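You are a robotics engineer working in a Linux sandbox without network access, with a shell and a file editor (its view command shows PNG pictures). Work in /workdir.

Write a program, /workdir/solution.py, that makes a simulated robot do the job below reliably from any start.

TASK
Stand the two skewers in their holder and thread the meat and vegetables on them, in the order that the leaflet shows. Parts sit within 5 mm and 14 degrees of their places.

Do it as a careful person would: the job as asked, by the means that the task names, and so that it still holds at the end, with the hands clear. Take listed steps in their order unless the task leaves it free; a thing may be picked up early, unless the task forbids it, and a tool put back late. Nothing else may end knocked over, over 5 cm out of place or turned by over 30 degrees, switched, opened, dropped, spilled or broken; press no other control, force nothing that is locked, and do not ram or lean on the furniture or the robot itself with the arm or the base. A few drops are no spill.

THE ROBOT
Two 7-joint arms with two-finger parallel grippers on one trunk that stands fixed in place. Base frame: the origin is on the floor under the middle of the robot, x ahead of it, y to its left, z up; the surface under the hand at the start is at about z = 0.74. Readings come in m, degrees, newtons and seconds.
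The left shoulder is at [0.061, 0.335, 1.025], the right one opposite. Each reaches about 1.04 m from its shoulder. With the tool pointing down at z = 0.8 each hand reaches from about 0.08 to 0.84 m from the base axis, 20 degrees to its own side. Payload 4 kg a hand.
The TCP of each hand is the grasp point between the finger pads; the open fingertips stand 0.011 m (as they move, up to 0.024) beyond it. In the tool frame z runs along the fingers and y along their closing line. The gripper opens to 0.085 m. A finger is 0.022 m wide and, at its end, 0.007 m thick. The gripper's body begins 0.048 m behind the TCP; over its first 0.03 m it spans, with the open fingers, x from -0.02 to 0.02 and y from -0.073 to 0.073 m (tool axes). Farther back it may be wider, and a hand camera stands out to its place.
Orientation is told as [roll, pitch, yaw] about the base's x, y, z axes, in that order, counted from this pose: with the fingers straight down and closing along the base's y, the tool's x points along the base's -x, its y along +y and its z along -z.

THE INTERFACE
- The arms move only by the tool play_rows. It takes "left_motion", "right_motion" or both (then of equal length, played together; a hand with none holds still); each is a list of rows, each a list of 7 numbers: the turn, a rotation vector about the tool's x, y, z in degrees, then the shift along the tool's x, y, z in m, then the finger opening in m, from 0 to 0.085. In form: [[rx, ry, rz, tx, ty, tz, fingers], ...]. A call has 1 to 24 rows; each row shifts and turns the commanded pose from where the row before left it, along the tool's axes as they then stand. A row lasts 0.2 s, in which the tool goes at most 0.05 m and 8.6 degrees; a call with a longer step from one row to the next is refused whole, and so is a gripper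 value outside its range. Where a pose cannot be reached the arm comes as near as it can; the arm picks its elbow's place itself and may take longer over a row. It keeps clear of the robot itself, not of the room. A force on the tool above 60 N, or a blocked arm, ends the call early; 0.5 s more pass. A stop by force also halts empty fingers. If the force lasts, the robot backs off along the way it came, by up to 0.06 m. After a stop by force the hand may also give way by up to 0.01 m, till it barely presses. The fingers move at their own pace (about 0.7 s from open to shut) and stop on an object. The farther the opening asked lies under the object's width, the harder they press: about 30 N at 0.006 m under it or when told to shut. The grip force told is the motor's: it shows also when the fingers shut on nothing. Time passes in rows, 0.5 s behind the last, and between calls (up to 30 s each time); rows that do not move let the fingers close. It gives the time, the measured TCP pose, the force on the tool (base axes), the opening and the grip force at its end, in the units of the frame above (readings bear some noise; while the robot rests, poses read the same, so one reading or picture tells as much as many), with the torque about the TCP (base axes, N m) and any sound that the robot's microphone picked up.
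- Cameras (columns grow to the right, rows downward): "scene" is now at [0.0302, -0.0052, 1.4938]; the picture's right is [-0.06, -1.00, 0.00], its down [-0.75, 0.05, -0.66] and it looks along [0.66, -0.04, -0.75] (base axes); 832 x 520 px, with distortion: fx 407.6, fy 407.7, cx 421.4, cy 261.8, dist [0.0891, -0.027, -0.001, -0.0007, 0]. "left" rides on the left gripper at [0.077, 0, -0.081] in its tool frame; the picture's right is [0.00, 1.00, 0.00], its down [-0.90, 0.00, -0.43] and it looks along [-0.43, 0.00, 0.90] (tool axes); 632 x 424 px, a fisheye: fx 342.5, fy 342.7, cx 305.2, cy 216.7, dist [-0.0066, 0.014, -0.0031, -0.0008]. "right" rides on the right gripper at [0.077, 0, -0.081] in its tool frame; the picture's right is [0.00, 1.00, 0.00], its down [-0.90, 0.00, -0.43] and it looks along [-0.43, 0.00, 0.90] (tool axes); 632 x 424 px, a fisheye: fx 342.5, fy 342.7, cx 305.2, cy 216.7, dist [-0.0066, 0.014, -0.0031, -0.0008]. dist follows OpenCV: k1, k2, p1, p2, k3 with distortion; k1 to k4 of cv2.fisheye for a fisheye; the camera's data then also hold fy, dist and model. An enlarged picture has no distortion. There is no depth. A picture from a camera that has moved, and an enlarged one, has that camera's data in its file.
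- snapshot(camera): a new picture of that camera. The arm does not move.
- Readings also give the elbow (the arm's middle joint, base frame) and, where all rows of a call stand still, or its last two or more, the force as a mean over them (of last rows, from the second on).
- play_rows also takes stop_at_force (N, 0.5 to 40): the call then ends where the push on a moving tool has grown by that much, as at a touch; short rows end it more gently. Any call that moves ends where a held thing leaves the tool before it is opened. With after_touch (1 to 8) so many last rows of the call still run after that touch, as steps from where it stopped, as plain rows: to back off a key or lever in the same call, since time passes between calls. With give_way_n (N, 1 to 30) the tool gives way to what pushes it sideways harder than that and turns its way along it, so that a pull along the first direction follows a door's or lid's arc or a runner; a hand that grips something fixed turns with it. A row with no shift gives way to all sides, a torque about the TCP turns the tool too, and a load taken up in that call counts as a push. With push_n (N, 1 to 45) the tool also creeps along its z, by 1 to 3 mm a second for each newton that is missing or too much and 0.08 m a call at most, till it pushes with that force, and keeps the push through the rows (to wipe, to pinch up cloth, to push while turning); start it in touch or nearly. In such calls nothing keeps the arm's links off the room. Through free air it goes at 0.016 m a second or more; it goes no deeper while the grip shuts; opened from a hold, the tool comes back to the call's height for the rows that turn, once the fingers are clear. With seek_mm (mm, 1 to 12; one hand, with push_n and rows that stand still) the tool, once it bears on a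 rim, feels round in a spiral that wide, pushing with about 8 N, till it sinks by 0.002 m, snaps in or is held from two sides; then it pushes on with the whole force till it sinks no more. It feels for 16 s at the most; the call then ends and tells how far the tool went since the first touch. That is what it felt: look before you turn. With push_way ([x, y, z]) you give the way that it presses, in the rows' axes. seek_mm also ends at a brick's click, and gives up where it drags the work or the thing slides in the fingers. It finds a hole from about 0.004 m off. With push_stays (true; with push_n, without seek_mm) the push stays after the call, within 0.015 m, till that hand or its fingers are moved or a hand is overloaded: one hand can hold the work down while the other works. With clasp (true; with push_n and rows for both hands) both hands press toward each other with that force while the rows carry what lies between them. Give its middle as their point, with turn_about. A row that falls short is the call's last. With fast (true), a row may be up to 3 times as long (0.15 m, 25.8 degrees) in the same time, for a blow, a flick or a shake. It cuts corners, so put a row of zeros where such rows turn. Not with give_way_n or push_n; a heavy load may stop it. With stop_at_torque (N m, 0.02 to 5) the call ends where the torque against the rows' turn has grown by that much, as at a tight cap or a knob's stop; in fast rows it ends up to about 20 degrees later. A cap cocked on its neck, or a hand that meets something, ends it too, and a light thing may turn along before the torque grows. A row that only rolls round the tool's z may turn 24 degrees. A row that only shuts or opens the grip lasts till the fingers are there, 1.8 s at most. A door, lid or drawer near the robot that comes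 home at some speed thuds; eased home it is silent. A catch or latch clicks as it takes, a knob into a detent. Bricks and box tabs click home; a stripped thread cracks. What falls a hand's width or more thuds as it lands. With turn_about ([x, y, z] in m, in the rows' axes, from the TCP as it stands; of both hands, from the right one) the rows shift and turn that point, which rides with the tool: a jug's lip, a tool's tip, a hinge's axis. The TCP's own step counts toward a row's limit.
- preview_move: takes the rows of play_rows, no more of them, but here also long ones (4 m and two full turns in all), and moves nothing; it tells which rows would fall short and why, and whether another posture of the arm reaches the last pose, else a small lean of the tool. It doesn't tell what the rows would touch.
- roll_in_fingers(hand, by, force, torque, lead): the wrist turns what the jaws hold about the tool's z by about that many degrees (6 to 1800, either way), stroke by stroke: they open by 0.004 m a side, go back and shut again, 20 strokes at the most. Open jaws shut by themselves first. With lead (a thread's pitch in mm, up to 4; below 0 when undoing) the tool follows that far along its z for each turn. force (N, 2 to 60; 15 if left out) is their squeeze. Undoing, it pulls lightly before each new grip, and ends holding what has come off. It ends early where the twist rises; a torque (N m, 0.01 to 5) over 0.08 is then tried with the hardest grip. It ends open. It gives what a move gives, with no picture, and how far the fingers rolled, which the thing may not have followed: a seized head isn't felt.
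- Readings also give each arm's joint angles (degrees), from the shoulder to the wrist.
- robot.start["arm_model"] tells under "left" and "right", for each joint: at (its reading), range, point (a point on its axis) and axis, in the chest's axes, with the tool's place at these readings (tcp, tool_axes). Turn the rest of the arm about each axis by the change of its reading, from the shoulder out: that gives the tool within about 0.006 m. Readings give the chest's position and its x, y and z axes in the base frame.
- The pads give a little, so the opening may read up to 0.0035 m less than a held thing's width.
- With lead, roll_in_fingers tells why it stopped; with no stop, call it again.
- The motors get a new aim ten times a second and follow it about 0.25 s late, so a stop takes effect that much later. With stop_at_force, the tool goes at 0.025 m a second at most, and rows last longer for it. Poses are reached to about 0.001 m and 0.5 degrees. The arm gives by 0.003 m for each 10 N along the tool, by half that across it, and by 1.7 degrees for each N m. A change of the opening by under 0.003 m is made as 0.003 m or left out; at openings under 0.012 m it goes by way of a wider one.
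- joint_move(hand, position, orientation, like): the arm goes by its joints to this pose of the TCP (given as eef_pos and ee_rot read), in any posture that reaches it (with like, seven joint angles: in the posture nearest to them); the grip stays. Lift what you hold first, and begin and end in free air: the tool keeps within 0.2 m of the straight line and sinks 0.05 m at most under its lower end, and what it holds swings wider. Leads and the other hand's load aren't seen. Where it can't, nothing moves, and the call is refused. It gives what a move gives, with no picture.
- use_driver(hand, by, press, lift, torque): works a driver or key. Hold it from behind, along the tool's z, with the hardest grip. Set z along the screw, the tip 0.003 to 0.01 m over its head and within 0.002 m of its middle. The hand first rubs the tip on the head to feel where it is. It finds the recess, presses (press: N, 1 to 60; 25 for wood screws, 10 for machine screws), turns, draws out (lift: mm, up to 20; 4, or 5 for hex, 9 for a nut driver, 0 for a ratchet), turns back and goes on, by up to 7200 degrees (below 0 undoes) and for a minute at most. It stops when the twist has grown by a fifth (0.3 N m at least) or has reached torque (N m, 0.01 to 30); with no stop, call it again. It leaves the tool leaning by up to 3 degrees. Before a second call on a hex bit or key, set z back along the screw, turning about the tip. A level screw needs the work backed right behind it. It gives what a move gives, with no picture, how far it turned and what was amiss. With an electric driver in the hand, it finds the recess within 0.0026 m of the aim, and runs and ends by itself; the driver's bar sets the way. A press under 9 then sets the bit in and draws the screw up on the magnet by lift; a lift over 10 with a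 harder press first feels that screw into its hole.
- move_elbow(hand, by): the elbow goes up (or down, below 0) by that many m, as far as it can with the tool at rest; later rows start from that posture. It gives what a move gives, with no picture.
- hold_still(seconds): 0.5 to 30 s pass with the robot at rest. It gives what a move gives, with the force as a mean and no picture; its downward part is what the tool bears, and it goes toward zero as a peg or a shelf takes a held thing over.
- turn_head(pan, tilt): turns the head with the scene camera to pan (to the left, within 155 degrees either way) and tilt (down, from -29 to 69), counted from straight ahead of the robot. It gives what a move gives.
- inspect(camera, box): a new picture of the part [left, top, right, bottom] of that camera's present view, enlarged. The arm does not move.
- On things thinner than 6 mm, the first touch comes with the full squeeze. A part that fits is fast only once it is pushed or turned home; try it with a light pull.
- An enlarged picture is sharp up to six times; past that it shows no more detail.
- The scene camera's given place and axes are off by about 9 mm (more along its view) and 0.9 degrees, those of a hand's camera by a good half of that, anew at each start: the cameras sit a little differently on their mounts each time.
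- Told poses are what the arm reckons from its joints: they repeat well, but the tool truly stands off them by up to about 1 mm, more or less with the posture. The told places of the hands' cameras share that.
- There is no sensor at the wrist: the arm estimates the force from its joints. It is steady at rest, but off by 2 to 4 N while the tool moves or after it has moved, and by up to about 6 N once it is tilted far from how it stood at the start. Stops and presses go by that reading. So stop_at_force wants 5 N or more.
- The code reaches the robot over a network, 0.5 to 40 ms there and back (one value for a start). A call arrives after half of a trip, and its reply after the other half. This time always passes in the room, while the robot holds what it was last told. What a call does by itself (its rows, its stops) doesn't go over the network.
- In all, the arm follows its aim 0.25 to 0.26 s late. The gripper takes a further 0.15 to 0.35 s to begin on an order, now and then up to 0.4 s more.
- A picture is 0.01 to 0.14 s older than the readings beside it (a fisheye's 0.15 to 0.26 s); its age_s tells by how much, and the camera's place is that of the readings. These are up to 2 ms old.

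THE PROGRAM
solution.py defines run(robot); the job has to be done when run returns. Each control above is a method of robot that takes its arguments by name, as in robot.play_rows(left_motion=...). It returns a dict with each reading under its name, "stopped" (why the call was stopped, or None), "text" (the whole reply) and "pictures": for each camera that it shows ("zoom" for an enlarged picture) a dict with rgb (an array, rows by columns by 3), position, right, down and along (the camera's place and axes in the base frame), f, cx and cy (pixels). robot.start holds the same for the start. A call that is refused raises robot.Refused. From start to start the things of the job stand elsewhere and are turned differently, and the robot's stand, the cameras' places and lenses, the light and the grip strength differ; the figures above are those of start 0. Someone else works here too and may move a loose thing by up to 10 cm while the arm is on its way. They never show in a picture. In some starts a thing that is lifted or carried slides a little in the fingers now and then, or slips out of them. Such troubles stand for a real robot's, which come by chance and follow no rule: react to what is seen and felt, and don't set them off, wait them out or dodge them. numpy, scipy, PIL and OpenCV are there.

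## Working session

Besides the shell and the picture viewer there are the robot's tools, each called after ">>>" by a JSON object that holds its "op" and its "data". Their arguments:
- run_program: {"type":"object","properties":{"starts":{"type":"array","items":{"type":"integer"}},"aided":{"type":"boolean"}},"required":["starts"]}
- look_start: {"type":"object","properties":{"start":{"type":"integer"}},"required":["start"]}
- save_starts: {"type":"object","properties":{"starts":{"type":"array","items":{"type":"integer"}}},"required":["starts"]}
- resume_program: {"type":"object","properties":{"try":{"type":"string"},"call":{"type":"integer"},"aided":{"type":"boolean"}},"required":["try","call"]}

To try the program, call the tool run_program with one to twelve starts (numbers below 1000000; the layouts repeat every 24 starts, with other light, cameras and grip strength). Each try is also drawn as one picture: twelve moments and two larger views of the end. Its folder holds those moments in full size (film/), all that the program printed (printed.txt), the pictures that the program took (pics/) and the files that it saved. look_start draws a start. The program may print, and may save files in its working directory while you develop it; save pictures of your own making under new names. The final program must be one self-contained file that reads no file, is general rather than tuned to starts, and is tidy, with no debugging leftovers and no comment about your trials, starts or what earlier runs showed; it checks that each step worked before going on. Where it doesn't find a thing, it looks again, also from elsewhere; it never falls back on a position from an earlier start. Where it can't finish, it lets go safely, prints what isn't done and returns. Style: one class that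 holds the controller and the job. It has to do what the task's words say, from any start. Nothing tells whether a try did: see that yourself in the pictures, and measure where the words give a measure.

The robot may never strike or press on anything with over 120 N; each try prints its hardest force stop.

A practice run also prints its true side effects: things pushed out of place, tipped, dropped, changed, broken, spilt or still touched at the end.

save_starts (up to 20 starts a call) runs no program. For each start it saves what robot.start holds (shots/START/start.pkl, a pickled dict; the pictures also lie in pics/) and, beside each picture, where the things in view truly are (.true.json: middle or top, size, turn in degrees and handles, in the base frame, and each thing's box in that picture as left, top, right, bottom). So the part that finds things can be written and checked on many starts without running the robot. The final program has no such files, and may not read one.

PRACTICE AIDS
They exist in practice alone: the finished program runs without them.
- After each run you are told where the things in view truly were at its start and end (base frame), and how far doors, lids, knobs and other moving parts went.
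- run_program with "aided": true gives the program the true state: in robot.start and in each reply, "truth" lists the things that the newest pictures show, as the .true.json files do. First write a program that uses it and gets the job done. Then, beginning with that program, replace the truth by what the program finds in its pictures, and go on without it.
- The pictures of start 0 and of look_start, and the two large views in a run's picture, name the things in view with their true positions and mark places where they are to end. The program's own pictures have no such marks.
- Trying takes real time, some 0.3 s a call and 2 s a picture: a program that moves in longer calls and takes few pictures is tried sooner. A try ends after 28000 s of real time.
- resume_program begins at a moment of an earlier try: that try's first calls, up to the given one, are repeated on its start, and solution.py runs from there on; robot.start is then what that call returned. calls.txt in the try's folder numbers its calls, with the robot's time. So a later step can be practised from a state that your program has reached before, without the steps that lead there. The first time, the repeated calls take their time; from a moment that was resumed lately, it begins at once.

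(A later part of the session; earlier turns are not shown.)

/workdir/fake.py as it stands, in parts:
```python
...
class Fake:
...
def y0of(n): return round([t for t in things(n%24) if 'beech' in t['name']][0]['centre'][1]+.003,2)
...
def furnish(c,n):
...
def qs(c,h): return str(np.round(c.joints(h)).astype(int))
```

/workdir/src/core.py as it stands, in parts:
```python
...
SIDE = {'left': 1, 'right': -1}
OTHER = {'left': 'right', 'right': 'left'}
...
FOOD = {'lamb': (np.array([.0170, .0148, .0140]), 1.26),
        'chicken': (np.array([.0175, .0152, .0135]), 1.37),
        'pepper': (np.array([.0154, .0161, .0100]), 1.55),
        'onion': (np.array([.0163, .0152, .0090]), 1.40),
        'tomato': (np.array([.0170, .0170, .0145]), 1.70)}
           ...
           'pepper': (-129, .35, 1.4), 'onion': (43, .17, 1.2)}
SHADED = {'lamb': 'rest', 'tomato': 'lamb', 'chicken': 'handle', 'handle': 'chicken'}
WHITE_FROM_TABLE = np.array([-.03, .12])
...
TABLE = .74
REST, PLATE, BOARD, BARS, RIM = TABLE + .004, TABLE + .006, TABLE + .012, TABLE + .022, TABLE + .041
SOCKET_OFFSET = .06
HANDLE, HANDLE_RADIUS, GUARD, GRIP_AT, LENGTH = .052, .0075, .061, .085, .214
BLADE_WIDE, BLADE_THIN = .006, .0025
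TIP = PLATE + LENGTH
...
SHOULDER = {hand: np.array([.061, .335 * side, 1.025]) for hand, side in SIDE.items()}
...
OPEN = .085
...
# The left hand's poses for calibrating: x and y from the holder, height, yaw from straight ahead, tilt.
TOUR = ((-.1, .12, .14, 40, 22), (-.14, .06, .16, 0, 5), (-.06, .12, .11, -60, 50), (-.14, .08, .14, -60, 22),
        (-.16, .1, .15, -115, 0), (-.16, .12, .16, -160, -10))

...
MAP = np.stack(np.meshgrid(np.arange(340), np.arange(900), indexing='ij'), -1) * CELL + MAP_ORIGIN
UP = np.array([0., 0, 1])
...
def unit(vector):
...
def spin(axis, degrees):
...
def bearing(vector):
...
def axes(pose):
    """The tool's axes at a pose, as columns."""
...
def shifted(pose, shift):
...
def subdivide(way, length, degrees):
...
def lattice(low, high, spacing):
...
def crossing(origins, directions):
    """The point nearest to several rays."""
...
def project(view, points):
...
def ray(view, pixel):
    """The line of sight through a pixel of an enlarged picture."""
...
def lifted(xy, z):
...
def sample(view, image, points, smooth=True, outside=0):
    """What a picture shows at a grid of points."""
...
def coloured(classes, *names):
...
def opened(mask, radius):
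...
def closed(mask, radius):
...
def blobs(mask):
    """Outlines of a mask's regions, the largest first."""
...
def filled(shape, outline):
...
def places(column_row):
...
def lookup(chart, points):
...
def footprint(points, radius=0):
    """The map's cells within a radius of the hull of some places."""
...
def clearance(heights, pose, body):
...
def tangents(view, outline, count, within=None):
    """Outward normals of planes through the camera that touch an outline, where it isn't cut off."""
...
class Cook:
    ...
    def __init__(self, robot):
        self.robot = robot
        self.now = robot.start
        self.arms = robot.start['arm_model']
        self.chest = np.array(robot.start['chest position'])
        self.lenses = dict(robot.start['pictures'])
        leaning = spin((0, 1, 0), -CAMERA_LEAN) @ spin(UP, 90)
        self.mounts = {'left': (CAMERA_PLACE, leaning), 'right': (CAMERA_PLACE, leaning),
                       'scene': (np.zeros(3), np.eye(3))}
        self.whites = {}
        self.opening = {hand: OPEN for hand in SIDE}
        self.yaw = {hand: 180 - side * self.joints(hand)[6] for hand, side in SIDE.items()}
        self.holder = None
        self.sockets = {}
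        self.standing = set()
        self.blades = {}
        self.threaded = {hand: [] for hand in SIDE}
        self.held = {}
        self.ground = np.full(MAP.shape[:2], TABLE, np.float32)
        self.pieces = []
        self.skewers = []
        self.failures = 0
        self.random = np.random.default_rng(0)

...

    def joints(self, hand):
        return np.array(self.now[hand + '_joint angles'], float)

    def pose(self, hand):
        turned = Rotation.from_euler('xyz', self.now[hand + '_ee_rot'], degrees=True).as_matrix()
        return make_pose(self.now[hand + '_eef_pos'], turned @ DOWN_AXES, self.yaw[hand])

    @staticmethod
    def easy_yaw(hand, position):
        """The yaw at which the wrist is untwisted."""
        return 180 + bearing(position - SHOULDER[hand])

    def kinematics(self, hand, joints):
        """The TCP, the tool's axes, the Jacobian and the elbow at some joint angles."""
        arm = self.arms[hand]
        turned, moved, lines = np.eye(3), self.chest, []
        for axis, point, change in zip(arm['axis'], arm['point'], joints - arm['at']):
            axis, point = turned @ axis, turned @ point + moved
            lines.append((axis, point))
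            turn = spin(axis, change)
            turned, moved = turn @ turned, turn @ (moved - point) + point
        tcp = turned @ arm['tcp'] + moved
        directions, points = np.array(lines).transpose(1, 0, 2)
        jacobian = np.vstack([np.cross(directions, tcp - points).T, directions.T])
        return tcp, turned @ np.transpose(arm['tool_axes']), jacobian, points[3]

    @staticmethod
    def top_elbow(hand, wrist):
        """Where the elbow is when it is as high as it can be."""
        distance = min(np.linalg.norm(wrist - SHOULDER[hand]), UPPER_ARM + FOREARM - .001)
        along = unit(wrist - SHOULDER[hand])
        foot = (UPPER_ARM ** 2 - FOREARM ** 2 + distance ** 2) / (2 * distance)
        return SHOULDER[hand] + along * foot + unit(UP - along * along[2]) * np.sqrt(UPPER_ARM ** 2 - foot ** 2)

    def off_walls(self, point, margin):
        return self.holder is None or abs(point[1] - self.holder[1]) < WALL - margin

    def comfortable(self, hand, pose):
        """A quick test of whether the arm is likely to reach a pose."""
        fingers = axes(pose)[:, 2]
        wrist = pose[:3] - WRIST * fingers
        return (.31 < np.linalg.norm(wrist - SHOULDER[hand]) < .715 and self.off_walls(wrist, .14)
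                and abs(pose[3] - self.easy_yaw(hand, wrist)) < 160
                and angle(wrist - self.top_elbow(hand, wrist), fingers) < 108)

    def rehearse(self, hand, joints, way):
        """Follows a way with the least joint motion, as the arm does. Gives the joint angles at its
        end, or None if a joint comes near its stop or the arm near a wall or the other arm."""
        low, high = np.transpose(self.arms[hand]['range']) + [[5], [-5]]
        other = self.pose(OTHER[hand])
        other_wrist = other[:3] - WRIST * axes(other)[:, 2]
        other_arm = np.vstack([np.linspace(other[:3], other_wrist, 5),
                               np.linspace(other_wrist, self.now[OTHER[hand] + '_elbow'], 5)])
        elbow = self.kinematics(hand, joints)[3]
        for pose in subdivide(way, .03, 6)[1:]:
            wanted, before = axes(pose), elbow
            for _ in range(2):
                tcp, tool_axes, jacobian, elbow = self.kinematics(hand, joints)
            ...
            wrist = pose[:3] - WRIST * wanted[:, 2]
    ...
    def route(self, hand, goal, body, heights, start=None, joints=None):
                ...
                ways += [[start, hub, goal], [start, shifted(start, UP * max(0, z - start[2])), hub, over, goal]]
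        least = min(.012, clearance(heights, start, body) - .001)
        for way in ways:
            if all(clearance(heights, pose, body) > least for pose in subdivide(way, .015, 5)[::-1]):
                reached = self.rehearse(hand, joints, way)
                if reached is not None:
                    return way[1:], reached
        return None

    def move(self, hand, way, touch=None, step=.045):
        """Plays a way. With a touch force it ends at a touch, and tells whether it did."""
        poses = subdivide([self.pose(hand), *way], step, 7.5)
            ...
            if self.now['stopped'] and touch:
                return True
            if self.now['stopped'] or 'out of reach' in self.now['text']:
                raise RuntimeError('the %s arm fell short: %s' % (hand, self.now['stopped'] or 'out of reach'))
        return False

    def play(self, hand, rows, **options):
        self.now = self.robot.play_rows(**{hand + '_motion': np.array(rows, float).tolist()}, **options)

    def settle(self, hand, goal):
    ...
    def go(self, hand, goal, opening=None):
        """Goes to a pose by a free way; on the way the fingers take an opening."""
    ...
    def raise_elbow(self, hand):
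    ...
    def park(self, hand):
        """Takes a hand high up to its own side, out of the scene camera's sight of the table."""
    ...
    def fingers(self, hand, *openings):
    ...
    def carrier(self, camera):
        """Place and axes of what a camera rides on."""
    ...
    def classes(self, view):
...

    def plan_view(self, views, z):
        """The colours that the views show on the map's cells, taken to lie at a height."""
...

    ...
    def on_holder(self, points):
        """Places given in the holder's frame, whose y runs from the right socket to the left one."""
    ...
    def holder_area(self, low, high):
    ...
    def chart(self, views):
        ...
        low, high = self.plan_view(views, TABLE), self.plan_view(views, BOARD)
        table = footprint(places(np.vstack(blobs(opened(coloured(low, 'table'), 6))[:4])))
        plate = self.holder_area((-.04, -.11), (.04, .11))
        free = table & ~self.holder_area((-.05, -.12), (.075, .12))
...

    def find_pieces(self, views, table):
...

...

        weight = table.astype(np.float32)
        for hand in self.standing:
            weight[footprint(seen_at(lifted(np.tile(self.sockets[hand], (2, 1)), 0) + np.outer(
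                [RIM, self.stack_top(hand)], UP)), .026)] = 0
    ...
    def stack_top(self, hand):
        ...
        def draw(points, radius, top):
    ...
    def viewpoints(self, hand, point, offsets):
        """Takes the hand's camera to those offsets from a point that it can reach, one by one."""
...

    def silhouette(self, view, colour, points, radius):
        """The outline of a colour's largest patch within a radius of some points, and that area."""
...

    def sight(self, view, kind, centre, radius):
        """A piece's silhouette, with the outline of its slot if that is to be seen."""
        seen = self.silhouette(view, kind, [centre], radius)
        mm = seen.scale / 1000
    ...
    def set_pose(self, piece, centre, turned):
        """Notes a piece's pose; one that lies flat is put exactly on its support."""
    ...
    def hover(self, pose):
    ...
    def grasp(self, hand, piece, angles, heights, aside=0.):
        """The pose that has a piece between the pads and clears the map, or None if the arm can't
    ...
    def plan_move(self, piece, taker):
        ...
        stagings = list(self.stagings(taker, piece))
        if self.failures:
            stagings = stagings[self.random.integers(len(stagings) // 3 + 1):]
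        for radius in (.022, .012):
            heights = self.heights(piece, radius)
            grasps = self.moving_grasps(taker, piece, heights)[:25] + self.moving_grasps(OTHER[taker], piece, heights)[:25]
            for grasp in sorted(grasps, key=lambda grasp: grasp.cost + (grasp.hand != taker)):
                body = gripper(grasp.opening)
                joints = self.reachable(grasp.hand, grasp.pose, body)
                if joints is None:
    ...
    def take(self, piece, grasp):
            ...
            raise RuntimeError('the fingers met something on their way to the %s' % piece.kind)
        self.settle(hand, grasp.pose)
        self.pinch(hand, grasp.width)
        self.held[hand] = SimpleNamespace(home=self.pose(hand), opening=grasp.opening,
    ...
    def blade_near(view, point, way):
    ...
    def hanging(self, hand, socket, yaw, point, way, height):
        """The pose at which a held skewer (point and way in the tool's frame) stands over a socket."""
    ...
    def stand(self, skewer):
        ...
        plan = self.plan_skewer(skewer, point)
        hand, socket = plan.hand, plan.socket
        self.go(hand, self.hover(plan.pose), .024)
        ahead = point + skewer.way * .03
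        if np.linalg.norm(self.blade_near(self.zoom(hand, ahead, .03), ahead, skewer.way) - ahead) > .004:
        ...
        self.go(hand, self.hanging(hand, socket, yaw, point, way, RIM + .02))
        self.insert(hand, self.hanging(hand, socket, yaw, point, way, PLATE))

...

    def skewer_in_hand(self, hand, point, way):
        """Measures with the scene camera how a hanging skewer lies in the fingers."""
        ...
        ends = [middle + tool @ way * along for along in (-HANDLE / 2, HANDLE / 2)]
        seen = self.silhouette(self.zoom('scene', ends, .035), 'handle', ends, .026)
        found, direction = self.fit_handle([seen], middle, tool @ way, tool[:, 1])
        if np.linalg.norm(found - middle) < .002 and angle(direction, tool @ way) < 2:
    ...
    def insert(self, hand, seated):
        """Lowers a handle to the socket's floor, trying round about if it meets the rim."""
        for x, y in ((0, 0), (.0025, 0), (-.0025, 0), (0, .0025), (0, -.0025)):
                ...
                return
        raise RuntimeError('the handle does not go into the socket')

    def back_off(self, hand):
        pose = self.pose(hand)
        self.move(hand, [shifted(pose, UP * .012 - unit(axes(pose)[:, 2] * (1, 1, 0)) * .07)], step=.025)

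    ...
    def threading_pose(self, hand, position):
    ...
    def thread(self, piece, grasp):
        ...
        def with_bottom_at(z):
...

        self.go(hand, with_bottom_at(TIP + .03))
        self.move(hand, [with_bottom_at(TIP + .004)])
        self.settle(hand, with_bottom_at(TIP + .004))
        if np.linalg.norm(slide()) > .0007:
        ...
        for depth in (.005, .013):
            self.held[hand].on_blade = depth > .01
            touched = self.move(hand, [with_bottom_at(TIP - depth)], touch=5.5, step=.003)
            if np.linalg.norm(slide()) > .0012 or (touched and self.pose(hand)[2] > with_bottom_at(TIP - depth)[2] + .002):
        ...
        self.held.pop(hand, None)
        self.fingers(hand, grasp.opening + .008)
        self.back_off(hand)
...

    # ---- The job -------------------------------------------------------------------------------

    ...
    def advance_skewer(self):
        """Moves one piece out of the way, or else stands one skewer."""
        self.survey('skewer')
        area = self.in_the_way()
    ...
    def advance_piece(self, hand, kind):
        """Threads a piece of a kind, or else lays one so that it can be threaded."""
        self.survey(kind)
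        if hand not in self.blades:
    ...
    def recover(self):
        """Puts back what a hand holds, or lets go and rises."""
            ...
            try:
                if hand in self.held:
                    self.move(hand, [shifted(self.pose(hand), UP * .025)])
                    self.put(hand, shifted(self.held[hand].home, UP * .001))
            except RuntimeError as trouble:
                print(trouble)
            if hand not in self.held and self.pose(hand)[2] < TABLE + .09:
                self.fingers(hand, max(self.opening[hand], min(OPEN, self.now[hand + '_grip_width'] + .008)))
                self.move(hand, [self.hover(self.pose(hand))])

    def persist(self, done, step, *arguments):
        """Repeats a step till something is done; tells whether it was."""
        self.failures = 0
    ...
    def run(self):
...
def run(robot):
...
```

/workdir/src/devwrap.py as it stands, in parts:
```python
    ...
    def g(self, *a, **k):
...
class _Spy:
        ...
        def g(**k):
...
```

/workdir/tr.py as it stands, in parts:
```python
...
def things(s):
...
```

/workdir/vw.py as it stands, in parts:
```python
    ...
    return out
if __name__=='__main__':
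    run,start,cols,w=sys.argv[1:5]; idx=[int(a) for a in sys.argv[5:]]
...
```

```bash
cd /workdir && python3 - <<'E'
s=open('/workdir/src/core.py').read()
def rep(a,b,new):
    global s
    i=s.index(a); j=s.index(b,i); s=s[:i]+new+s[j:]
def sub(a,b):
    global s
    assert s.count(a)==1,(s.count(a),a); s=s.replace(a,b)
sub("(-.06, .12, .11, -60, 50), (-.14, .08, .14, -60, 22),\n        (-.16, .1, .15, -115, 0)","(-.14, .08, .14, -55, 20), (-.05, .12, .12, -100, 50),\n        (-.16, .1, .15, -120, 0)")
# table front edge
sub("""        table = footprint(places(np.vstack(blobs(opened(coloured(low, 'table'), 6))[:4])))
""","""        bare = opened(coloured(low, 'table'), 6)
        front = MAP[np.argmax(bare.sum(1) > .6 * bare.sum(1).max()), 0, 0]
        table = footprint(places(np.vstack(blobs(bare)[:4]))) & (MAP[..., 0] > front + .015)
""")
sub("        self.standing = set()\n","        self.occupied = set()\n        self.standing = set()\n        self.unchecked = set()\n")
sub("""        for hand in self.standing:
            draw(self.sockets[hand], .026, TIP + .003)""","""        for hand in self.occupied:
            draw(self.sockets[hand], .026, TIP + .003)""")
# route allowance
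rep("        least = min(.012, clearance(heights, start, body) - .001)","    def move(self","""        least = min(.012, clearance(heights, start, body) - .001)
        for way in ways:
            if all(clearance(heights, pose, body) > (least if np.linalg.norm((pose - start)[:3]) < .07 else .012)
                   for pose in subdivide(way, .015, 5)[::-1]):
                reached = self.rehearse(hand, joints, way)
                if reached is not None:
                    return way[1:], reached
        return None

""")
sub("        self.settle(hand, grasp.pose)\n        self.pinch","        self.pinch")
rep("    def silhouette(self","    def sight(self",'''    def silhouette(self, view, colours, points, radius, darkest=0):
        """The outline of the largest patch of some colours within a radius of some points."""
        scale = view.focal[0] / ((np.mean(points, 0) - view.place) @ view.axes[:, 2])
        around = np.asarray(points)[:, None] + radius * np.array(
            [view.axes @ spin(UP, turn)[:, 0] for turn in range(0, 360, 15)])
        within = filled(view.rgb.shape[:2], project(view, around.reshape(-1, 3)))
        mask = coloured(self.classes(view), *colours) & within
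        if mask.any():
            light = view.rgb.max(2)
            mask &= light > darkest * np.percentile(light[mask > 0], 85)
        found = blobs(closed(opened(mask, .0006 * scale), .001 * scale))
        if not found or cv2.contourArea(found[0]) < .00022 * scale ** 2:
            raise RuntimeError('the %s is not where it was' % colours[0])
        return SimpleNamespace(view=view, outline=found[0], within=within, scale=scale)

''')
sub("seen = self.silhouette(view, kind, [centre], radius)","seen = self.silhouette(view, (kind, SHADED.get(kind, kind)), [centre], radius)")
sub("SHADED = {'lamb': 'rest', 'tomato': 'lamb', 'chicken': 'handle', 'handle': 'chicken'}","SHADED = {'lamb': 'rest', 'tomato': 'lamb', 'chicken': 'handle'}")
sub(".052, .0075, .061",".052, .007, .061")
rep("    @staticmethod\n    def fit_handle","    @staticmethod\n    def blade_near",'''    @staticmethod
    def fit_handle(sights, middle, way, freedom):
        """Fits a handle's middle and direction to its sides and its butt, changing both only along
        the rows of freedom."""
        def changed(change):
            shift, turn = change.reshape(2, -1) @ freedom
            return middle + shift / 1000, unit(way + turn / 25)

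        def misses(change, sides, butts):
            centre, direction = changed(change)
            errors = [change * .02, [change.reshape(2, -1)[1] @ freedom @ way]]
            for (place, rays), (_, normals) in zip(sides, butts):
                across = np.cross(rays, direction)
                errors.append((np.abs(across @ (centre - place)) / np.linalg.norm(across, axis=1) - HANDLE_RADIUS) / .0007)
                along = np.abs(normals @ direction).clip(0, 1)
                errors.append((normals @ (centre - place) + HANDLE / 2 * along + HANDLE_RADIUS * np.sqrt(1 - along ** 2)) / .0007)
            return np.concatenate(errors)

        change = np.zeros(2 * len(freedom))
        for loss in ('soft_l1', 'cauchy'):
            centre, direction = changed(change)
            sides, butts = [], []
            for seen in sights:
                line = np.diff(project(seen.view, [centre, centre + direction * .01]), axis=0)[0]
                along = seen.outline @ line
                along = (along - along.min()) / np.ptp(along)
                pixels = seen.outline[(along > .2) & (along < .75)]
                sides.append((seen.view.place, np.array([ray(seen.view, p) for p in pixels[::len(pixels) // 40 + 1]])))
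                normals = tangents(seen.view, seen.outline, 48, seen.within)
                butts.append((seen.view.place, normals[normals @ direction < -.4]))
            change = least_squares(misses, change, args=(sides, butts), loss=loss).x
        return changed(change)

    def examine_skewer(self, skewer):
        """Looks at a lying skewer from both sides; gives the point on its blade to take it by."""
        hands = sorted(SIDE, key=lambda h: np.linalg.norm(skewer.middle - SHOULDER[h]) + .3 * (h in self.standing))
        hand = hands[self.failures % 3 // 2]
        across = np.cross(UP, skewer.way)
        ends = [skewer.middle + skewer.way * along for along in (-HANDLE / 2, HANDLE / 2, .09)]
        offsets = [across * a + skewer.way * b + UP * .18 for a, b in ((.07, 0), (-.07, 0), (0, .03), (.04, -.05), (-.04, .05))]
        sights = []
        for _ in self.viewpoints(hand, skewer.middle + skewer.way * .03, offsets):
            sights.append(self.silhouette(self.zoom(hand, ends, .028), ('handle', 'chicken'), ends[:2], .022, .55))
            if len(sights) == 2:
                break
        else:
            raise RuntimeError('there is no way to look at the skewer')
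        middle, way = self.fit_handle(sights, skewer.middle, skewer.way, np.eye(3))
        point = middle + way * (GRIP_AT - HANDLE / 2)
        found = [self.blade_near(seen.view, point, way) for seen in sights]
        point = crossing([s.view.place for s in sights], [unit(p - s.view.place) for p, s in zip(found, sights)])
        skewer.middle, skewer.way = middle, unit(point - middle)
        return point

''')
sub("        hand, socket = plan.hand, plan.socket\n","        hand, socket = plan.hand, plan.socket\n        self.park(OTHER[hand])\n")
rep("        self.insert(hand, self.hanging(hand, socket, yaw, point, way, PLATE))","    def skewer_in_hand",'''        self.occupied.add(socket)
        if not self.insert(hand, self.hanging(hand, socket, yaw, point, way, PLATE)):
            self.occupied.remove(socket)
            raise RuntimeError('the handle does not go into the socket')
        del self.held[hand]
        self.back_off(hand, .03)

    def stands(self, socket):
        """Whether the scene camera sees a handle in a socket."""
        for hand in SIDE:
            self.park(hand)
        handle = lifted(self.sockets[socket], RIM + .008)
        view = self.zoom('scene', handle, .05)
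        front = handle + unit((view.place - handle) * (1, 1, 0)) * HANDLE_RADIUS
        patch = front + lattice((0, -.003, -.003), (0, .003, .003), .001)
        return self.share(view, patch, 'handle', 'chicken', 'rest') > .6

''')
sub("""        seen = self.silhouette(self.zoom('scene', ends, .035), 'handle', ends, .026)
        found, direction = self.fit_handle([seen], middle, tool @ way, tool[:, 1])""","""        seen = self.silhouette(self.zoom('scene', ends, .035), ('handle', 'chicken', 'rest'), ends, .026)
        found, direction = self.fit_handle([seen], middle, tool @ way, tool.T[::2])""")
sub("""                return
        raise RuntimeError('the handle does not go into the socket')

    def back_off(self, hand):
        pose = self.pose(hand)""",'''                return True
        return False

    def back_off(self, hand, opening):
        """Opens the fingers round a standing skewer and draws them away from it."""
        self.fingers(hand, opening)
        pose = self.pose(hand)''')
sub('''"""Lowers a handle to the socket's floor, trying round about if it meets the rim."""''','''"""Lowers a handle to the socket's floor, trying round about if it meets the rim; tells
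        whether it went in."""''')
sub("    def plan_view(self",'''    def share(self, view, points, *colours):
        """The share of some points at which a view shows one of some colours."""
        return coloured(sample(view, self.classes(view), points[None], False), *colours).mean()

    def plan_view(self''')
sub("        self.go(hand, with_bottom_at(TIP + .03))\n","        self.go(hand, with_bottom_at(TIP + .03))\n        self.unchecked.add(hand)\n")
sub("            self.held[hand].on_blade = depth > .01\n","")
rep("        self.fingers(hand, grasp.opening + .008)","    # ---- The job",'''        self.back_off(hand, grasp.opening + .008)

    def seated(self, hand, kind):
        """Whether the hand's camera sees a piece of a kind on top of what is threaded."""
        top = lifted(self.sockets[hand], self.stack_top(hand) + 2 * FOOD[kind][0][2])
        if np.linalg.norm(self.pose(hand)[:3] - top) > .095 or self.failures:
            beside = self.on_holder((0, (SOCKET_OFFSET + .075) * SIDE[hand]))
            self.go(hand, self.threading_pose(hand, lifted(beside, top[2])), .06)
        patch = top + np.array([(x, y, 0) for x in (-.008, -.006, .006, .008) for y in (-.006, -.002, .002, .006)])
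        return self.share(self.zoom(hand, top, .03), patch, kind) > .5

''')
sub('''        """Moves one piece out of the way, or else stands one skewer."""
''','''        """Checks on a skewer just stood, or moves one piece out of the way, or stands one skewer."""
        for socket in self.occupied - self.standing:
            if self.stands(socket):
                self.standing.add(socket)
                return
            self.occupied.remove(socket)
            raise RuntimeError('the skewer does not stand in its socket')
''')
sub('''        """Threads a piece of a kind, or else lays one so that it can be threaded."""
''','''        """Checks on a piece just threaded, or threads one, or lays one so that it can be threaded."""
        if hand in self.unchecked:
            seated = self.seated(hand, kind)
            self.unchecked.remove(hand)
            if not seated:
                raise RuntimeError('the %s is not on its seat' % kind)
            self.threaded[hand].append(kind)
            return
''')
rep("            if hand not in self.held and self.pose(hand)[2] < TABLE + .09:","    def persist",'''            if hand in self.held:
                continue
            pose = self.pose(hand)
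            opening = max(self.opening[hand], min(OPEN, self.now[hand + '_grip_width'] + .008))
            if pose[2] < TIP + .04 and any(np.linalg.norm(pose[:2] - self.sockets[s]) < .025 for s in self.occupied):
                self.back_off(hand, max(opening, .05))
            elif pose[2] < TABLE + .06:
                self.fingers(hand, opening)
                self.move(hand, [self.hover(pose)])

''')
sub("""                    self.put(hand, shifted(self.held[hand].home, UP * .001))
""","""                    self.put(hand, shifted(self.held[hand].home, UP * .001))
                    self.unchecked.discard(hand)
""")
sub("""            try:
                if self.failures:
                    self.recover()
                step(*arguments)
            except (RuntimeError, self.robot.Refused) as trouble:
                print(trouble)
                self.failures += 1
""","""            try:
                if troubled:
                    self.recover()
                troubled = False
                step(*arguments)
            except (RuntimeError, self.robot.Refused) as trouble:
                print(trouble)
                self.failures += 1
                troubled = True
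""")
sub("        self.failures = 0\n        for _ in range(24):","        self.failures, troubled = 0, False\n        for _ in range(30):")
open('/workdir/src/core.py','w').write(s)
E
cat > oracle.py <<'E'
from fake import *
from types import SimpleNamespace as NS
import time
C.stripe=lambda v,a,b,w,s:(2,(a+b)/2)
class Oracle(C.Cook):
    def setup(c,n):
        c.n=n; c.T=[NS(kind=[k for k in C.FOOD if k in t['name']][0],centre=np.array(t['centre']),axes=C.spin(C.UP,t['yaw'])) for t in things(n) if any(k in t['name'] for k in C.FOOD)]
        c.S=[NS(middle=np.array(t['centre'])+(0,.081,0),way=np.array([0,-1.,0])) for t in things(n) if 'beech' in t['name']]; c.moves=0; c.log=[]
    def prepare(c):
        for h in C.SIDE: c.raise_elbow(h)
        for h in C.SIDE: c.park(h)
        furnish(c,c.n); y0=c.holder[1]
        c.ground[c.holder_area((-.04,-.11),(.04,.11))&(c.ground<.75)]=C.PLATE
        for b in (.076,-.065): c.ground[C.footprint([(x,y0+b+e) for x in (.535,.625) for e in (-.013,.013)])]=C.BARS
        for t in things(c.n):
            if 'board' in t['name']: c.ground[C.footprint([np.array(t['centre'])+C.spin(C.UP,t['yaw'])@(a,b,0) for a in (-.122,.122) for b in (-.122,.122)])]=C.BOARD
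        for p in c.T:
            p.centre[2]=c.ground[C.footprint(p.centre,.008)].max()+C.FOOD[p.kind][0][2]
    def survey(c,w):
        for h in C.SIDE: c.park(h)
        c.pieces=[NS(kind=p.kind,centre=p.centre.copy(),axes=None,true=p) for p in c.T]; c.skewers=list(c.S)
    def zoom(c,cam,pts,m):
        p,R=c.carrier(cam); return NS(place=p+R@c.mounts[cam][0])
    def sight(c,v,*a): return NS(view=v,slot=1)
    silhouette=sight
    def locate(c,p,s): c.set_pose(p,p.true.centre.copy(),p.true.axes)
    def fit_piece(c,k,s,centre,g,st=0): return centre,g[0]
    def fit_handle(c,s,m,w,f): return m,w
    def slot_in_hand(c,h,k,e): return e
    def pinch(c,h,w): c.fingers(h,w)
    def stands(c,s): return True
    def share(c,*a): return 1
    def take(c,p,g):
        super().take(p,g); c.T=[t for t in c.T if t is not p.true]; P=c.pose(g.hand); R=C.axes(P); c.inh=(p.kind,(p.centre-P[:3])@R,R.T@p.axes)
    def put(c,h,pose):
        super().put(h,pose); k,o,A=c.inh; R=C.axes(pose); ce=pose[:3]+R@o; ce[2]=C.lookup(c.ground,ce)+C.FOOD[k][0][2]
        c.T.append(NS(kind=k,centre=ce,axes=C.spin(C.UP,C.bearing((R@A)[:,0])))); c.moves+=1
    def stand(c,s):
        super().stand(s); c.S=[x for x in c.S if x is not s]
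    def move(c,h,way,**k):
        r=super().move(h,way,**k); c.log.append(f"{c.now['t']:.0f} {h[0]} {len(way)} {np.round(way[-1]*[1e3,1e3,1e3,1,1,1]).astype(int)} {qs(c,h)} ey {c.now[h+'_elbow'][1]:.2f}"); return r
def sim(n):
    f=Fake(n); c=Oracle(f); c.setup(n); t=time.time(); c.run()
    print(n,'y0',y0of(n),'t',round(f.t),'real',round(time.time()-t),'moves',c.moves,'jm',f.jm,'hits',f.hit[:2],flush=True); return c
if __name__=='__main__':
    for n in sys.argv[1:]:
        c=sim(int(n)); open(f'v/sim{n}.txt','w').write('\n'.join(c.log))
E
timeout 550 python3 oracle.py 1 7
```

```text
the left arm has no free way
the left arm has no free way
the left arm has no free way
the left arm has no free way
the left arm has no free way
the left arm has no free way
the left arm has no free way
the left arm has no free way
the left arm has no free way
the left arm has no free way
the left arm has no free way
Not done: not threaded: {'left': ('onion', 'lamb', 'pepper', 'lamb'), 'right': ('pepper', 'chicken', 'tomato', 'chicken')}
1 y0 -0.05 t 624 real 14 moves 18 jm 3 hits []
there is no way to take the skewer
there is no way to take the skewer
there is no way to take the skewer
there is no way to take the skewer
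there is no way to take the skewer
there is no way to take the skewer
there is no way to take the skewer
there is no way to take the skewer
there is no way to take the skewer
there is no way to take the skewer
Not done: only 1 of the skewers stand, and no food is threaded
7 y0 -0.2 t 216 real 10 moves 4 jm 0 hits []
```

```bash
cd /workdir && sed -n 25,200p v/sim1.txt | cut -c1-100 | awk 'NR<=140' ; echo; tail -30 v/sim7.txt
```

```text
62 l 1 [807  93 811 165   0  45] [ 20  56   3  81 -26  -2  22] ey 0.22
63 l 1 [807  93 766 165   0  45] [ 18  61  -1  80 -25  -7  22] ey 0.22
65 l 1 [807  93 811 165   0  45] [ 20  56   3  81 -26  -2  22] ey 0.22
69 l 3 [ 604 -324  813  135    0   45] [ 59  64  16  62 -30  11  14] ey 0.01
70 l 1 [ 604 -324  768  135    0   45] [ 58  68  14  62 -30   7  15] ey 0.00
72 l 1 [ 604 -324  813  135    0   45] [ 59  64  16  62 -30  11  14] ey 0.01
76 l 1 [ 670  380 1050  180    0   22] [ 15  29  35  76 -25  60  22] ey 0.28
80 l 1 [612  36 854 148   0   3] [ 38  51  23  65 -20  64  16] ey 0.13
83 l 2 [527   2 827 148   0  40] [ 29  39 -11 120 -26 -20  25] ey 0.21
86 l 1 [604 -35 824  90   0 -10] [38 65  3 39  5 82 52] ey 0.10
87 l 1 [604 -35 779  90   0 -10] [38 67  3 41  5 77 51] ey 0.09
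89 l 1 [604 -35 824  90   0 -10] [38 65  3 39  5 82 52] ey 0.10
93 l 2 [711  28 895 116   0  80] [-31  89 -72  89 -49  10 139] ey 0.56
96 l 1 [711  28 920 116   0  80] [  -2   59   -7   91 -107   62  153] ey 0.35
99 l 1 [604 -35 825  90   0 -10] [ 48  67  36  40 -24  84  64] ey 0.05
101 l 1 [604 -35 780  90   0 -10] [ 48  70  35  42 -25  80  64] ey 0.04
103 l 1 [604 -35 825  90   0 -10] [ 48  67  36  40 -24  84  64] ey 0.05
106 l 1 [ 670  380 1050  180    0   22] [ 26  34  57  76 -40  65  32] ey 0.23
110 l 1 [612  67 821 146   0  26] [ 27  41   7  99 -34  16  41] ey 0.21
112 l 1 [514 -56 816 146   0  36] [ 39  41  -5 113 -42 -13  35] ey 0.16
117 l 2 [604 -32 816 270   0  15] [  53   77   71   34  -53   96 -111] ey 0.01
118 l 1 [604 -32 771 270   0  15] [  54   80   70   36  -54   92 -111] ey -0.00
120 l 1 [604 -32 816 270   0  15] [  53   77   71   34  -53   96 -111] ey 0.01
126 l 2 [609 233 826 110   0  15] [ 18  45  26  89 -43  52  98] ey 0.24
127 l 1 [609 233 781 110   0  15] [ 17  49  24  91 -46  47 102] ey 0.25
129 l 1 [609 233 826 110   0  15] [ 18  45  26  89 -43  52  98] ey 0.24
132 l 1 [ 670  380 1050  180    0   22] [ 25  33  55  76 -38  65  31] ey 0.24
137 l 1 [566  39 853 146   0   4] [ 41  45  21  77 -18  57  18] ey 0.14
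139 l 2 [479   3 827 146   0  39] [ 32  36 -11 127 -23 -24  20] ey 0.20
142 l 1 [556 -37 820  90   0 -20] [45 66  5 41 10 88 46] ey 0.06
143 l 1 [556 -37 775  90   0 -20] [45 69  5 43 10 83 45] ey 0.06
145 l 1 [556 -37 820  90   0 -20] [45 66  5 41 10 88 46] ey 0.06
149 l 2 [713  24 897 116   0  70] [-27  76 -64  88 -43  10 121] ey 0.52
154 l 2 [704  10 892 180   0  70] [ 18  61 -39  99 -45 -74  44] ey 0.22
155 l 1 [704  10 880 180   0  70] [ 18  63 -39  99 -44 -75  43] ey 0.22
156 l 1 [704  10 833 180   0  70] [ 19  68 -37  98 -41 -77  39] ey 0.21
158 l 1 [634  10 845 180   0  70] [ 23  66 -39 108 -44 -86  34] ey 0.19
161 l 2 [ 709  329 1119  180    0   60] [-32  20 -42 104 -86 -14  93] ey 0.41
173 l 1 [ 670  380 1050  180    0   22] [-8 27 -4 75  0 56  5] ey 0.36
176 r 1 [636 -40 917 212   0   3] [25 50 -5 53  4 74  3] ey -0.20
178 r 2 [528  -6 827 212   0  40] [ 43  38   9 121   6 -18 -12] ey -0.16
183 r 1 [604 -35 824  90   0 -10] [ 44  56  42  71 -48  67 -86] ey -0.09
184 r 1 [604 -35 779  90   0 -10] [ 43  59  40  73 -50  62 -83] ey -0.09
186 r 1 [604 -35 824  90   0 -10] [ 44  56  42  71 -48  67 -86] ey -0.09
192 r 2 [ 709 -127  895  236    0   80] [  3  60  14  98  63 -80 -26] ey -0.32
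195 r 1 [ 700 -110  890  180    0   80] [ 34  57   1 114 -34 -72   4] ey -0.14
196 r 1 [ 700 -110  878  180    0   80] [ 34  59   1 114 -34 -73   3] ey -0.13
197 r 1 [ 700 -110  831  180    0   80] [ 34  66   1 111 -34 -77   1] ey -0.12
200 r 1 [ 630 -110  843  180    0   80] [ 38  64  -2 122 -39 -86  -3] ey -0.10
202 r 1 [ 670 -480 1050  180    0   22] [-20  30  -6  70  -3  59  17] ey -0.41
206 l 1 [748  72 925  90   0  60] [-14  76 -54  39  -9  70  90] ey 0.44
207 l 1 [692  72 925  90   0  60] [-21  71 -56  60 -10  58  93] ey 0.48
211 l 1 [ 670  380 1050  180    0   22] [-7 27 -3 75 -1 56  6] ey 0.36
213 l 1 [620 262 826 164   0  32] [ -5  37 -11 114  -1  -1  14] ey 0.36
215 l 1 [577 107 826 164   0  32] [ 33  36   9 115 -15  -2   4] ey 0.20
219 l 1 [652 172 825  45   0  15] [ -7  67 -47  50  29  81 109] ey 0.38
220 l 1 [652 172 780  45   0  15] [ -7  70 -46  52  31  77 109] ey 0.38
222 l 1 [652 172 825  45   0  15] [ -7  67 -47  50  29  81 109] ey 0.38
224 l 2 [652 292 826  45   0  15] [-18  66 -47  53  30  82 118] ey 0.45
225 l 1 [652 292 781  45   0  15] [-18  69 -46  55  32  78 118] ey 0.46
227 l 1 [652 292 826  45   0  15] [-18  66 -47  53  30  82 118] ey 0.45
232 l 1 [ 670  380 1050  180    0   22] [-18  28 -20  74  10  57  -2] ey 0.40
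234 l 1 [652 332 826 172   0  32] [-11  39 -11 108  18   2  -5] ey 0.39
236 l 1 [630 173 826 172   0  32] [ 24  38   8 109   7   2 -18] ey 0.23
241 l 1 [697 246 825  25   0  15] [ -4  77 -57  24  46 101 139] ey 0.37
242 l 1 [697 246 780  25   0  15] [ -5  80 -57  27  46  96 138] ey 0.38
244 l 1 [697 246 825  25   0  15] [ -4  77 -57  24  46 101 139] ey 0.37
251 l 1 [768 268 826 225   0  15] [  7  61 -10  49  24  64 -66] ey 0.29
252 l 1 [768 268 781 225   0  15] [  7  64 -10  51  25  59 -67] ey 0.29
254 l 1 [768 268 826 225   0  15] [  7  61 -10  49  24  64 -66] ey 0.29
256 l 1 [ 670  380 1050  180    0   22] [-25  30 -33  74  19  58  -8] ey 0.42
260 l 1 [715 272 826 167   0  32] [ -8  45 -17  95  30  11 -16] ey 0.38
262 l 1 [680 116 826 167   0  32] [ 21  44   0  95  26  11 -33] ey 0.23
264 l 2 [747 184 825 146   0  15] [ -2  59 -28  60  22  52  12] ey 0.35
265 l 1 [747 184 780 146   0  15] [ -2  62 -27  62  24  47  11] ey 0.35
267 l 1 [747 184 825 146   0  15] [ -2  59 -28  60  22  52  12] ey 0.35
271 l 1 [710 167 826 275   0  15] [  23   68   12   32    3   86 -113] ey 0.18
273 l 1 [710 167 781 275   0  15] [  23   71   12   35    3   81 -114] ey 0.18
275 l 1 [710 167 826 275   0  15] [  23   68   12   32    3   86 -113] ey 0.18
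278 l 1 [ 670  380 1050  180    0   22] [-16  28 -17  75   8  57   0] ey 0.39
280 l 1 [678 261 826 166   0  32] [ -4  42 -12 102  16   6  -4] ey 0.36
282 l 1 [638 106 826 166   0  32] [ 28  41   7 103   8   5 -18] ey 0.21
284 l 1 [699 169 820 185   0  60] [ 50  58  35 113 -19 -34 -27] ey 0.06
285 l 1 [699 169 775 185   0  60] [ 49  64  33 112 -21 -38 -29] ey 0.05
287 l 1 [699 169 820 185   0  60] [ 50  58  35 113 -19 -34 -27] ey 0.06
291 l 2 [ 720   21 1013   90    0   60] [  7  58  10  47 110 -83 -77] ey 0.29
292 l 1 [720  21 987  90   0  60] [  7  59  10  49 110 -82 -74] ey 0.29
293 l 1 [720  21 978  90   0  60] [  7  60  10  49 110 -82 -73] ey 0.29
295 l 1 [720  21 970  90   0  60] [  7  60  10  50 110 -81 -72] ey 0.29
302 l 1 [720  21 832  90   0  60] [  7  71   8  52 107 -75 -60] ey 0.29
304 l 1 [720  91 844  90   0  60] [  1  70   9  53 109 -80 -58] ey 0.33
307 l 1 [ 709  329 1119  180    0   60] [  3  15   4 105  94  -1 -94] ey 0.33
317 l 1 [ 670  380 1050  180    0   22] [-8 27 -4 75  0 56  5] ey 0.36
321 r 1 [ 748 -172  925  270    0   60] [-20  76 -49  35 -13  80  96] ey -0.48
322 r 1 [ 692 -172  925  270    0   60] [-28  70 -51  57 -14  68  99] ey -0.52
326 r 1 [ 670 -480 1050  180    0   22] [-20  30  -5  70  -4  59  17] ey -0.41
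329 r 1 [ 556 -250  814  181    0   32] [ 21  34  11 126  -4 -11  -9] ey -0.25
330 r 1 [ 557 -410  814  181    0   32] [-19  35  -7 125  19 -11  -5] ey -0.41
333 r 1 [ 602 -338  808  225    0   60] [-50  60 -31 113  89 -33 -10] ey -0.61
334 r 1 [ 602 -338  763  225    0   60] [-50  66 -29 112  85 -33  -3] ey -0.63
336 r 1 [ 602 -338  808  225    0   60] [-50  60 -31 113  89 -33 -10] ey -0.61
339 r 2 [ 720 -121 1013  270    0   60] [-13  61 -25  45 141 -80 -81] ey -0.42
340 r 1 [ 720 -121  987  270    0   60] [-14  62 -25  47 141 -78 -79] ey -0.42
341 r 1 [ 720 -121  978  270    0   60] [-14  63 -25  48 141 -77 -78] ey -0.42
343 r 1 [ 720 -121  970  270    0   60] [-14  63 -25  48 141 -77 -77] ey -0.42
350 r 1 [ 720 -121  832  270    0   60] [-14  74 -25  51 141 -69 -66] ey -0.43
352 r 1 [ 720 -191  844  270    0   60] [-19  74 -24  47 143 -76 -66] ey -0.47
356 r 2 [ 709 -329 1119  180    0   60] [-14  16 -18 104  91   5 -88] ey -0.36
367 r 1 [ 670 -480 1050  180    0   22] [-24  30 -12  70   1  59  14] ey -0.42
370 r 1 [ 401 -135  819  199    0   17] [ 35  25   3 131  18   8 -31] ey -0.23
371 r 1 [ 453 -287  819  199    0   17] [-11  27 -17 130  24   9  -8] ey -0.37
374 r 1 [ 670 -480 1050  180    0   22] [-33  33 -30  70  13  60   6] ey -0.46
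378 l 1 [ 495 -178  808  142    0   60] [ 72  56  23 114 -12 -43 -18] ey -0.00
379 l 1 [ 495 -178  763  142    0   60] [ 72  63  21 112 -13 -47 -20] ey -0.02
381 l 1 [ 495 -178  808  142    0   60] [ 72  56  23 114 -12 -43 -18] ey -0.00
384 l 1 [ 495 -178  833  142    0   60] [ 66  51  13 114 -17 -42  -6] ey 0.03
385 l 1 [ 495 -178  809  142    0   60] [ 65  55  12 114 -17 -45  -7] ey 0.02
386 l 1 [ 495 -178  764  142    0   60] [ 65  61  11 112 -17 -50  -8] ey -0.00
388 l 1 [ 495 -178  809  142    0   60] [ 65  55  12 114 -17 -45  -7] ey 0.02
392 l 1 [ 670  380 1050  180    0   22] [-3 27  5 75 -6 57  9] ey 0.34
395 r 1 [ 402 -134  820  199    0   15] [ 26  26  -8 129  37  12 -50] ey -0.25
397 r 1 [ 451 -286  818  199    0   18] [-14  28 -21 131  42   8 -26] ey -0.38
399 r 1 [ 670 -480 1050  180    0   22] [-40  36 -45  69  25  62  -1] ey -0.49
405 l 1 [ 495 -178  808  142    0   60] [ 67  55  15 114 -16 -45  -9] ey 0.01
406 l 1 [ 495 -178  763  142    0   60] [ 66  61  14 112 -16 -49 -11] ey -0.01
408 l 1 [ 495 -178  808  142    0   60] [ 67  55  15 114 -16 -45  -9] ey 0.01
409 l 1 [ 495 -178  833  142    0   60] [ 67  51  15 114 -16 -42  -8] ey 0.03
410 l 1 [ 495 -178  809  142    0   60] [ 67  55  15 114 -16 -44  -9] ey 0.02
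411 l 1 [ 495 -178  764  142    0   60] [ 66  61  14 112 -16 -49 -11] ey -0.01
413 l 1 [ 495 -178  809  142    0   60] [ 67  55  15 114 -16 -44  -9] ey 0.02
417 l 1 [ 670  380 1050  180    0   22] [-5 27  2 75 -4 56  8] ey 0.35
420 r 1 [ 376 -122  876  199    0   20] [ 27  16 -15 132  40  17 -58] ey -0.28
422 r 1 [ 459 -289  823  199    0   13] [-18  30 -28 125  34  19 -18] ey -0.40
425 r 1 [ 670 -480 1050  180    0   22] [-38  34 -39  69  20  61   2] ey -0.48
430 l 1 [ 495 -178  808  142    0   60] [ 69  55  18 114 -15 -44 -13] ey 0.01
431 l 1 [ 495 -178  763  142    0   60] [ 68  62  17 112 -15 -48 -14] ey -0.01
433 l 1 [ 495 -178  808  142    0   60] [ 69  55  18 114 -15 -44 -13] ey 0.01
434 l 1 [ 495 -178  833  142    0   60] [ 69  52  18 114 -14 -41 -12] ey 0.02
436 l 1 [ 495 -178  809  142    0   60] [ 69  55  18 114 -15 -44 -13] ey 0.01
437 l 1 [ 495 -178  764  142    0   60] [ 68  62  17 112 -15 -48 -14] ey -0.01

129 l 1 [ 577 -104  850  135    0    6] [ 45  55  12  55 -12  65  11] ey 0.09
131 l 1 [ 477 -143  828  135    0   37] [ 52  41   3 107 -18  -5  12] ey 0.11
134 l 1 [ 670  230 1050  180    0   22] [ 31  30  34  74 -17  59   2] ey 0.23
136 l 1 [ 577 -104  850  135    0    6] [ 47  56  18  55 -17  66  14] ey 0.08
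138 l 1 [ 477 -143  828  135    0   37] [ 51  41   2 107 -25  -5  20] ey 0.12
141 l 1 [ 670  230 1050  180    0   22] [ 35  31  41  74 -22  60   5] ey 0.21
146 r 1 [ 555 -178  856  200    0    1] [  7  39 -16  89  13  52  -7] ey -0.30
148 r 1 [ 406 -163  958  200    0   27] [ 10   2 -19 130  12  22 -19] ey -0.33
152 r 1 [ 670 -630 1050  180    0   22] [-30  39   2  54 -14  69  35] ey -0.47
154 l 1 [ 577 -104  850  135    0    6] [ 46  56  16  55 -15  65  13] ey 0.08
156 l 1 [ 477 -143  828  135    0   37] [ 52  41   2 107 -23  -5  18] ey 0.12
159 l 1 [ 670  230 1050  180    0   22] [ 34  30  39  74 -20  60   4] ey 0.22
163 l 1 [ 577 -104  850  135    0    6] [ 46  56  17  55 -16  66  13] ey 0.08
165 l 1 [ 477 -143  828  135    0   37] [ 52  41   2 107 -24  -5  19] ey 0.12
168 l 1 [ 670  230 1050  180    0   22] [ 34  31  40  74 -21  60   5] ey 0.21
173 r 1 [ 555 -178  856  200    0    1] [17 38  0 89  0 51  4] ey -0.26
175 r 1 [ 406 -163  958  200    0   27] [ 30   2   1 130  10  22 -16] ey -0.33
179 r 1 [ 670 -630 1050  180    0   22] [-22  39  22  55 -29  72  42] ey -0.43
181 l 1 [ 577 -104  850  135    0    6] [ 46  56  16  55 -16  65  13] ey 0.08
183 l 1 [ 477 -143  828  135    0   37] [ 52  41   2 107 -23  -5  18] ey 0.12
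186 l 1 [ 670  230 1050  180    0   22] [ 34  30  39  74 -21  60   5] ey 0.21
191 l 1 [ 577 -104  850  135    0    6] [ 46  56  17  55 -16  66  13] ey 0.08
192 l 1 [ 477 -143  828  135    0   37] [ 52  41   2 107 -24  -5  19] ey 0.12
196 l 1 [ 670  230 1050  180    0   22] [ 34  31  40  74 -21  60   5] ey 0.21
200 r 1 [ 555 -178  856  200    0    1] [ 29  39  19  90 -15  53  16] ey -0.21
202 r 1 [ 406 -163  958  200    0   27] [ 54   1  26 131   8  22 -14] ey -0.32
206 r 1 [ 670 -630 1050  180    0   22] [-14  42  42  55 -43  76  49] ey -0.40
210 l 1 [ 577 -104  850  135    0    6] [ 46  56  17  55 -16  65  13] ey 0.08
212 l 1 [ 477 -143  828  135    0   37] [ 52  41   2 107 -24  -5  18] ey 0.12
215 l 1 [ 670  230 1050  180    0   22] [ 34  30  39  74 -21  60   5] ey 0.21
```

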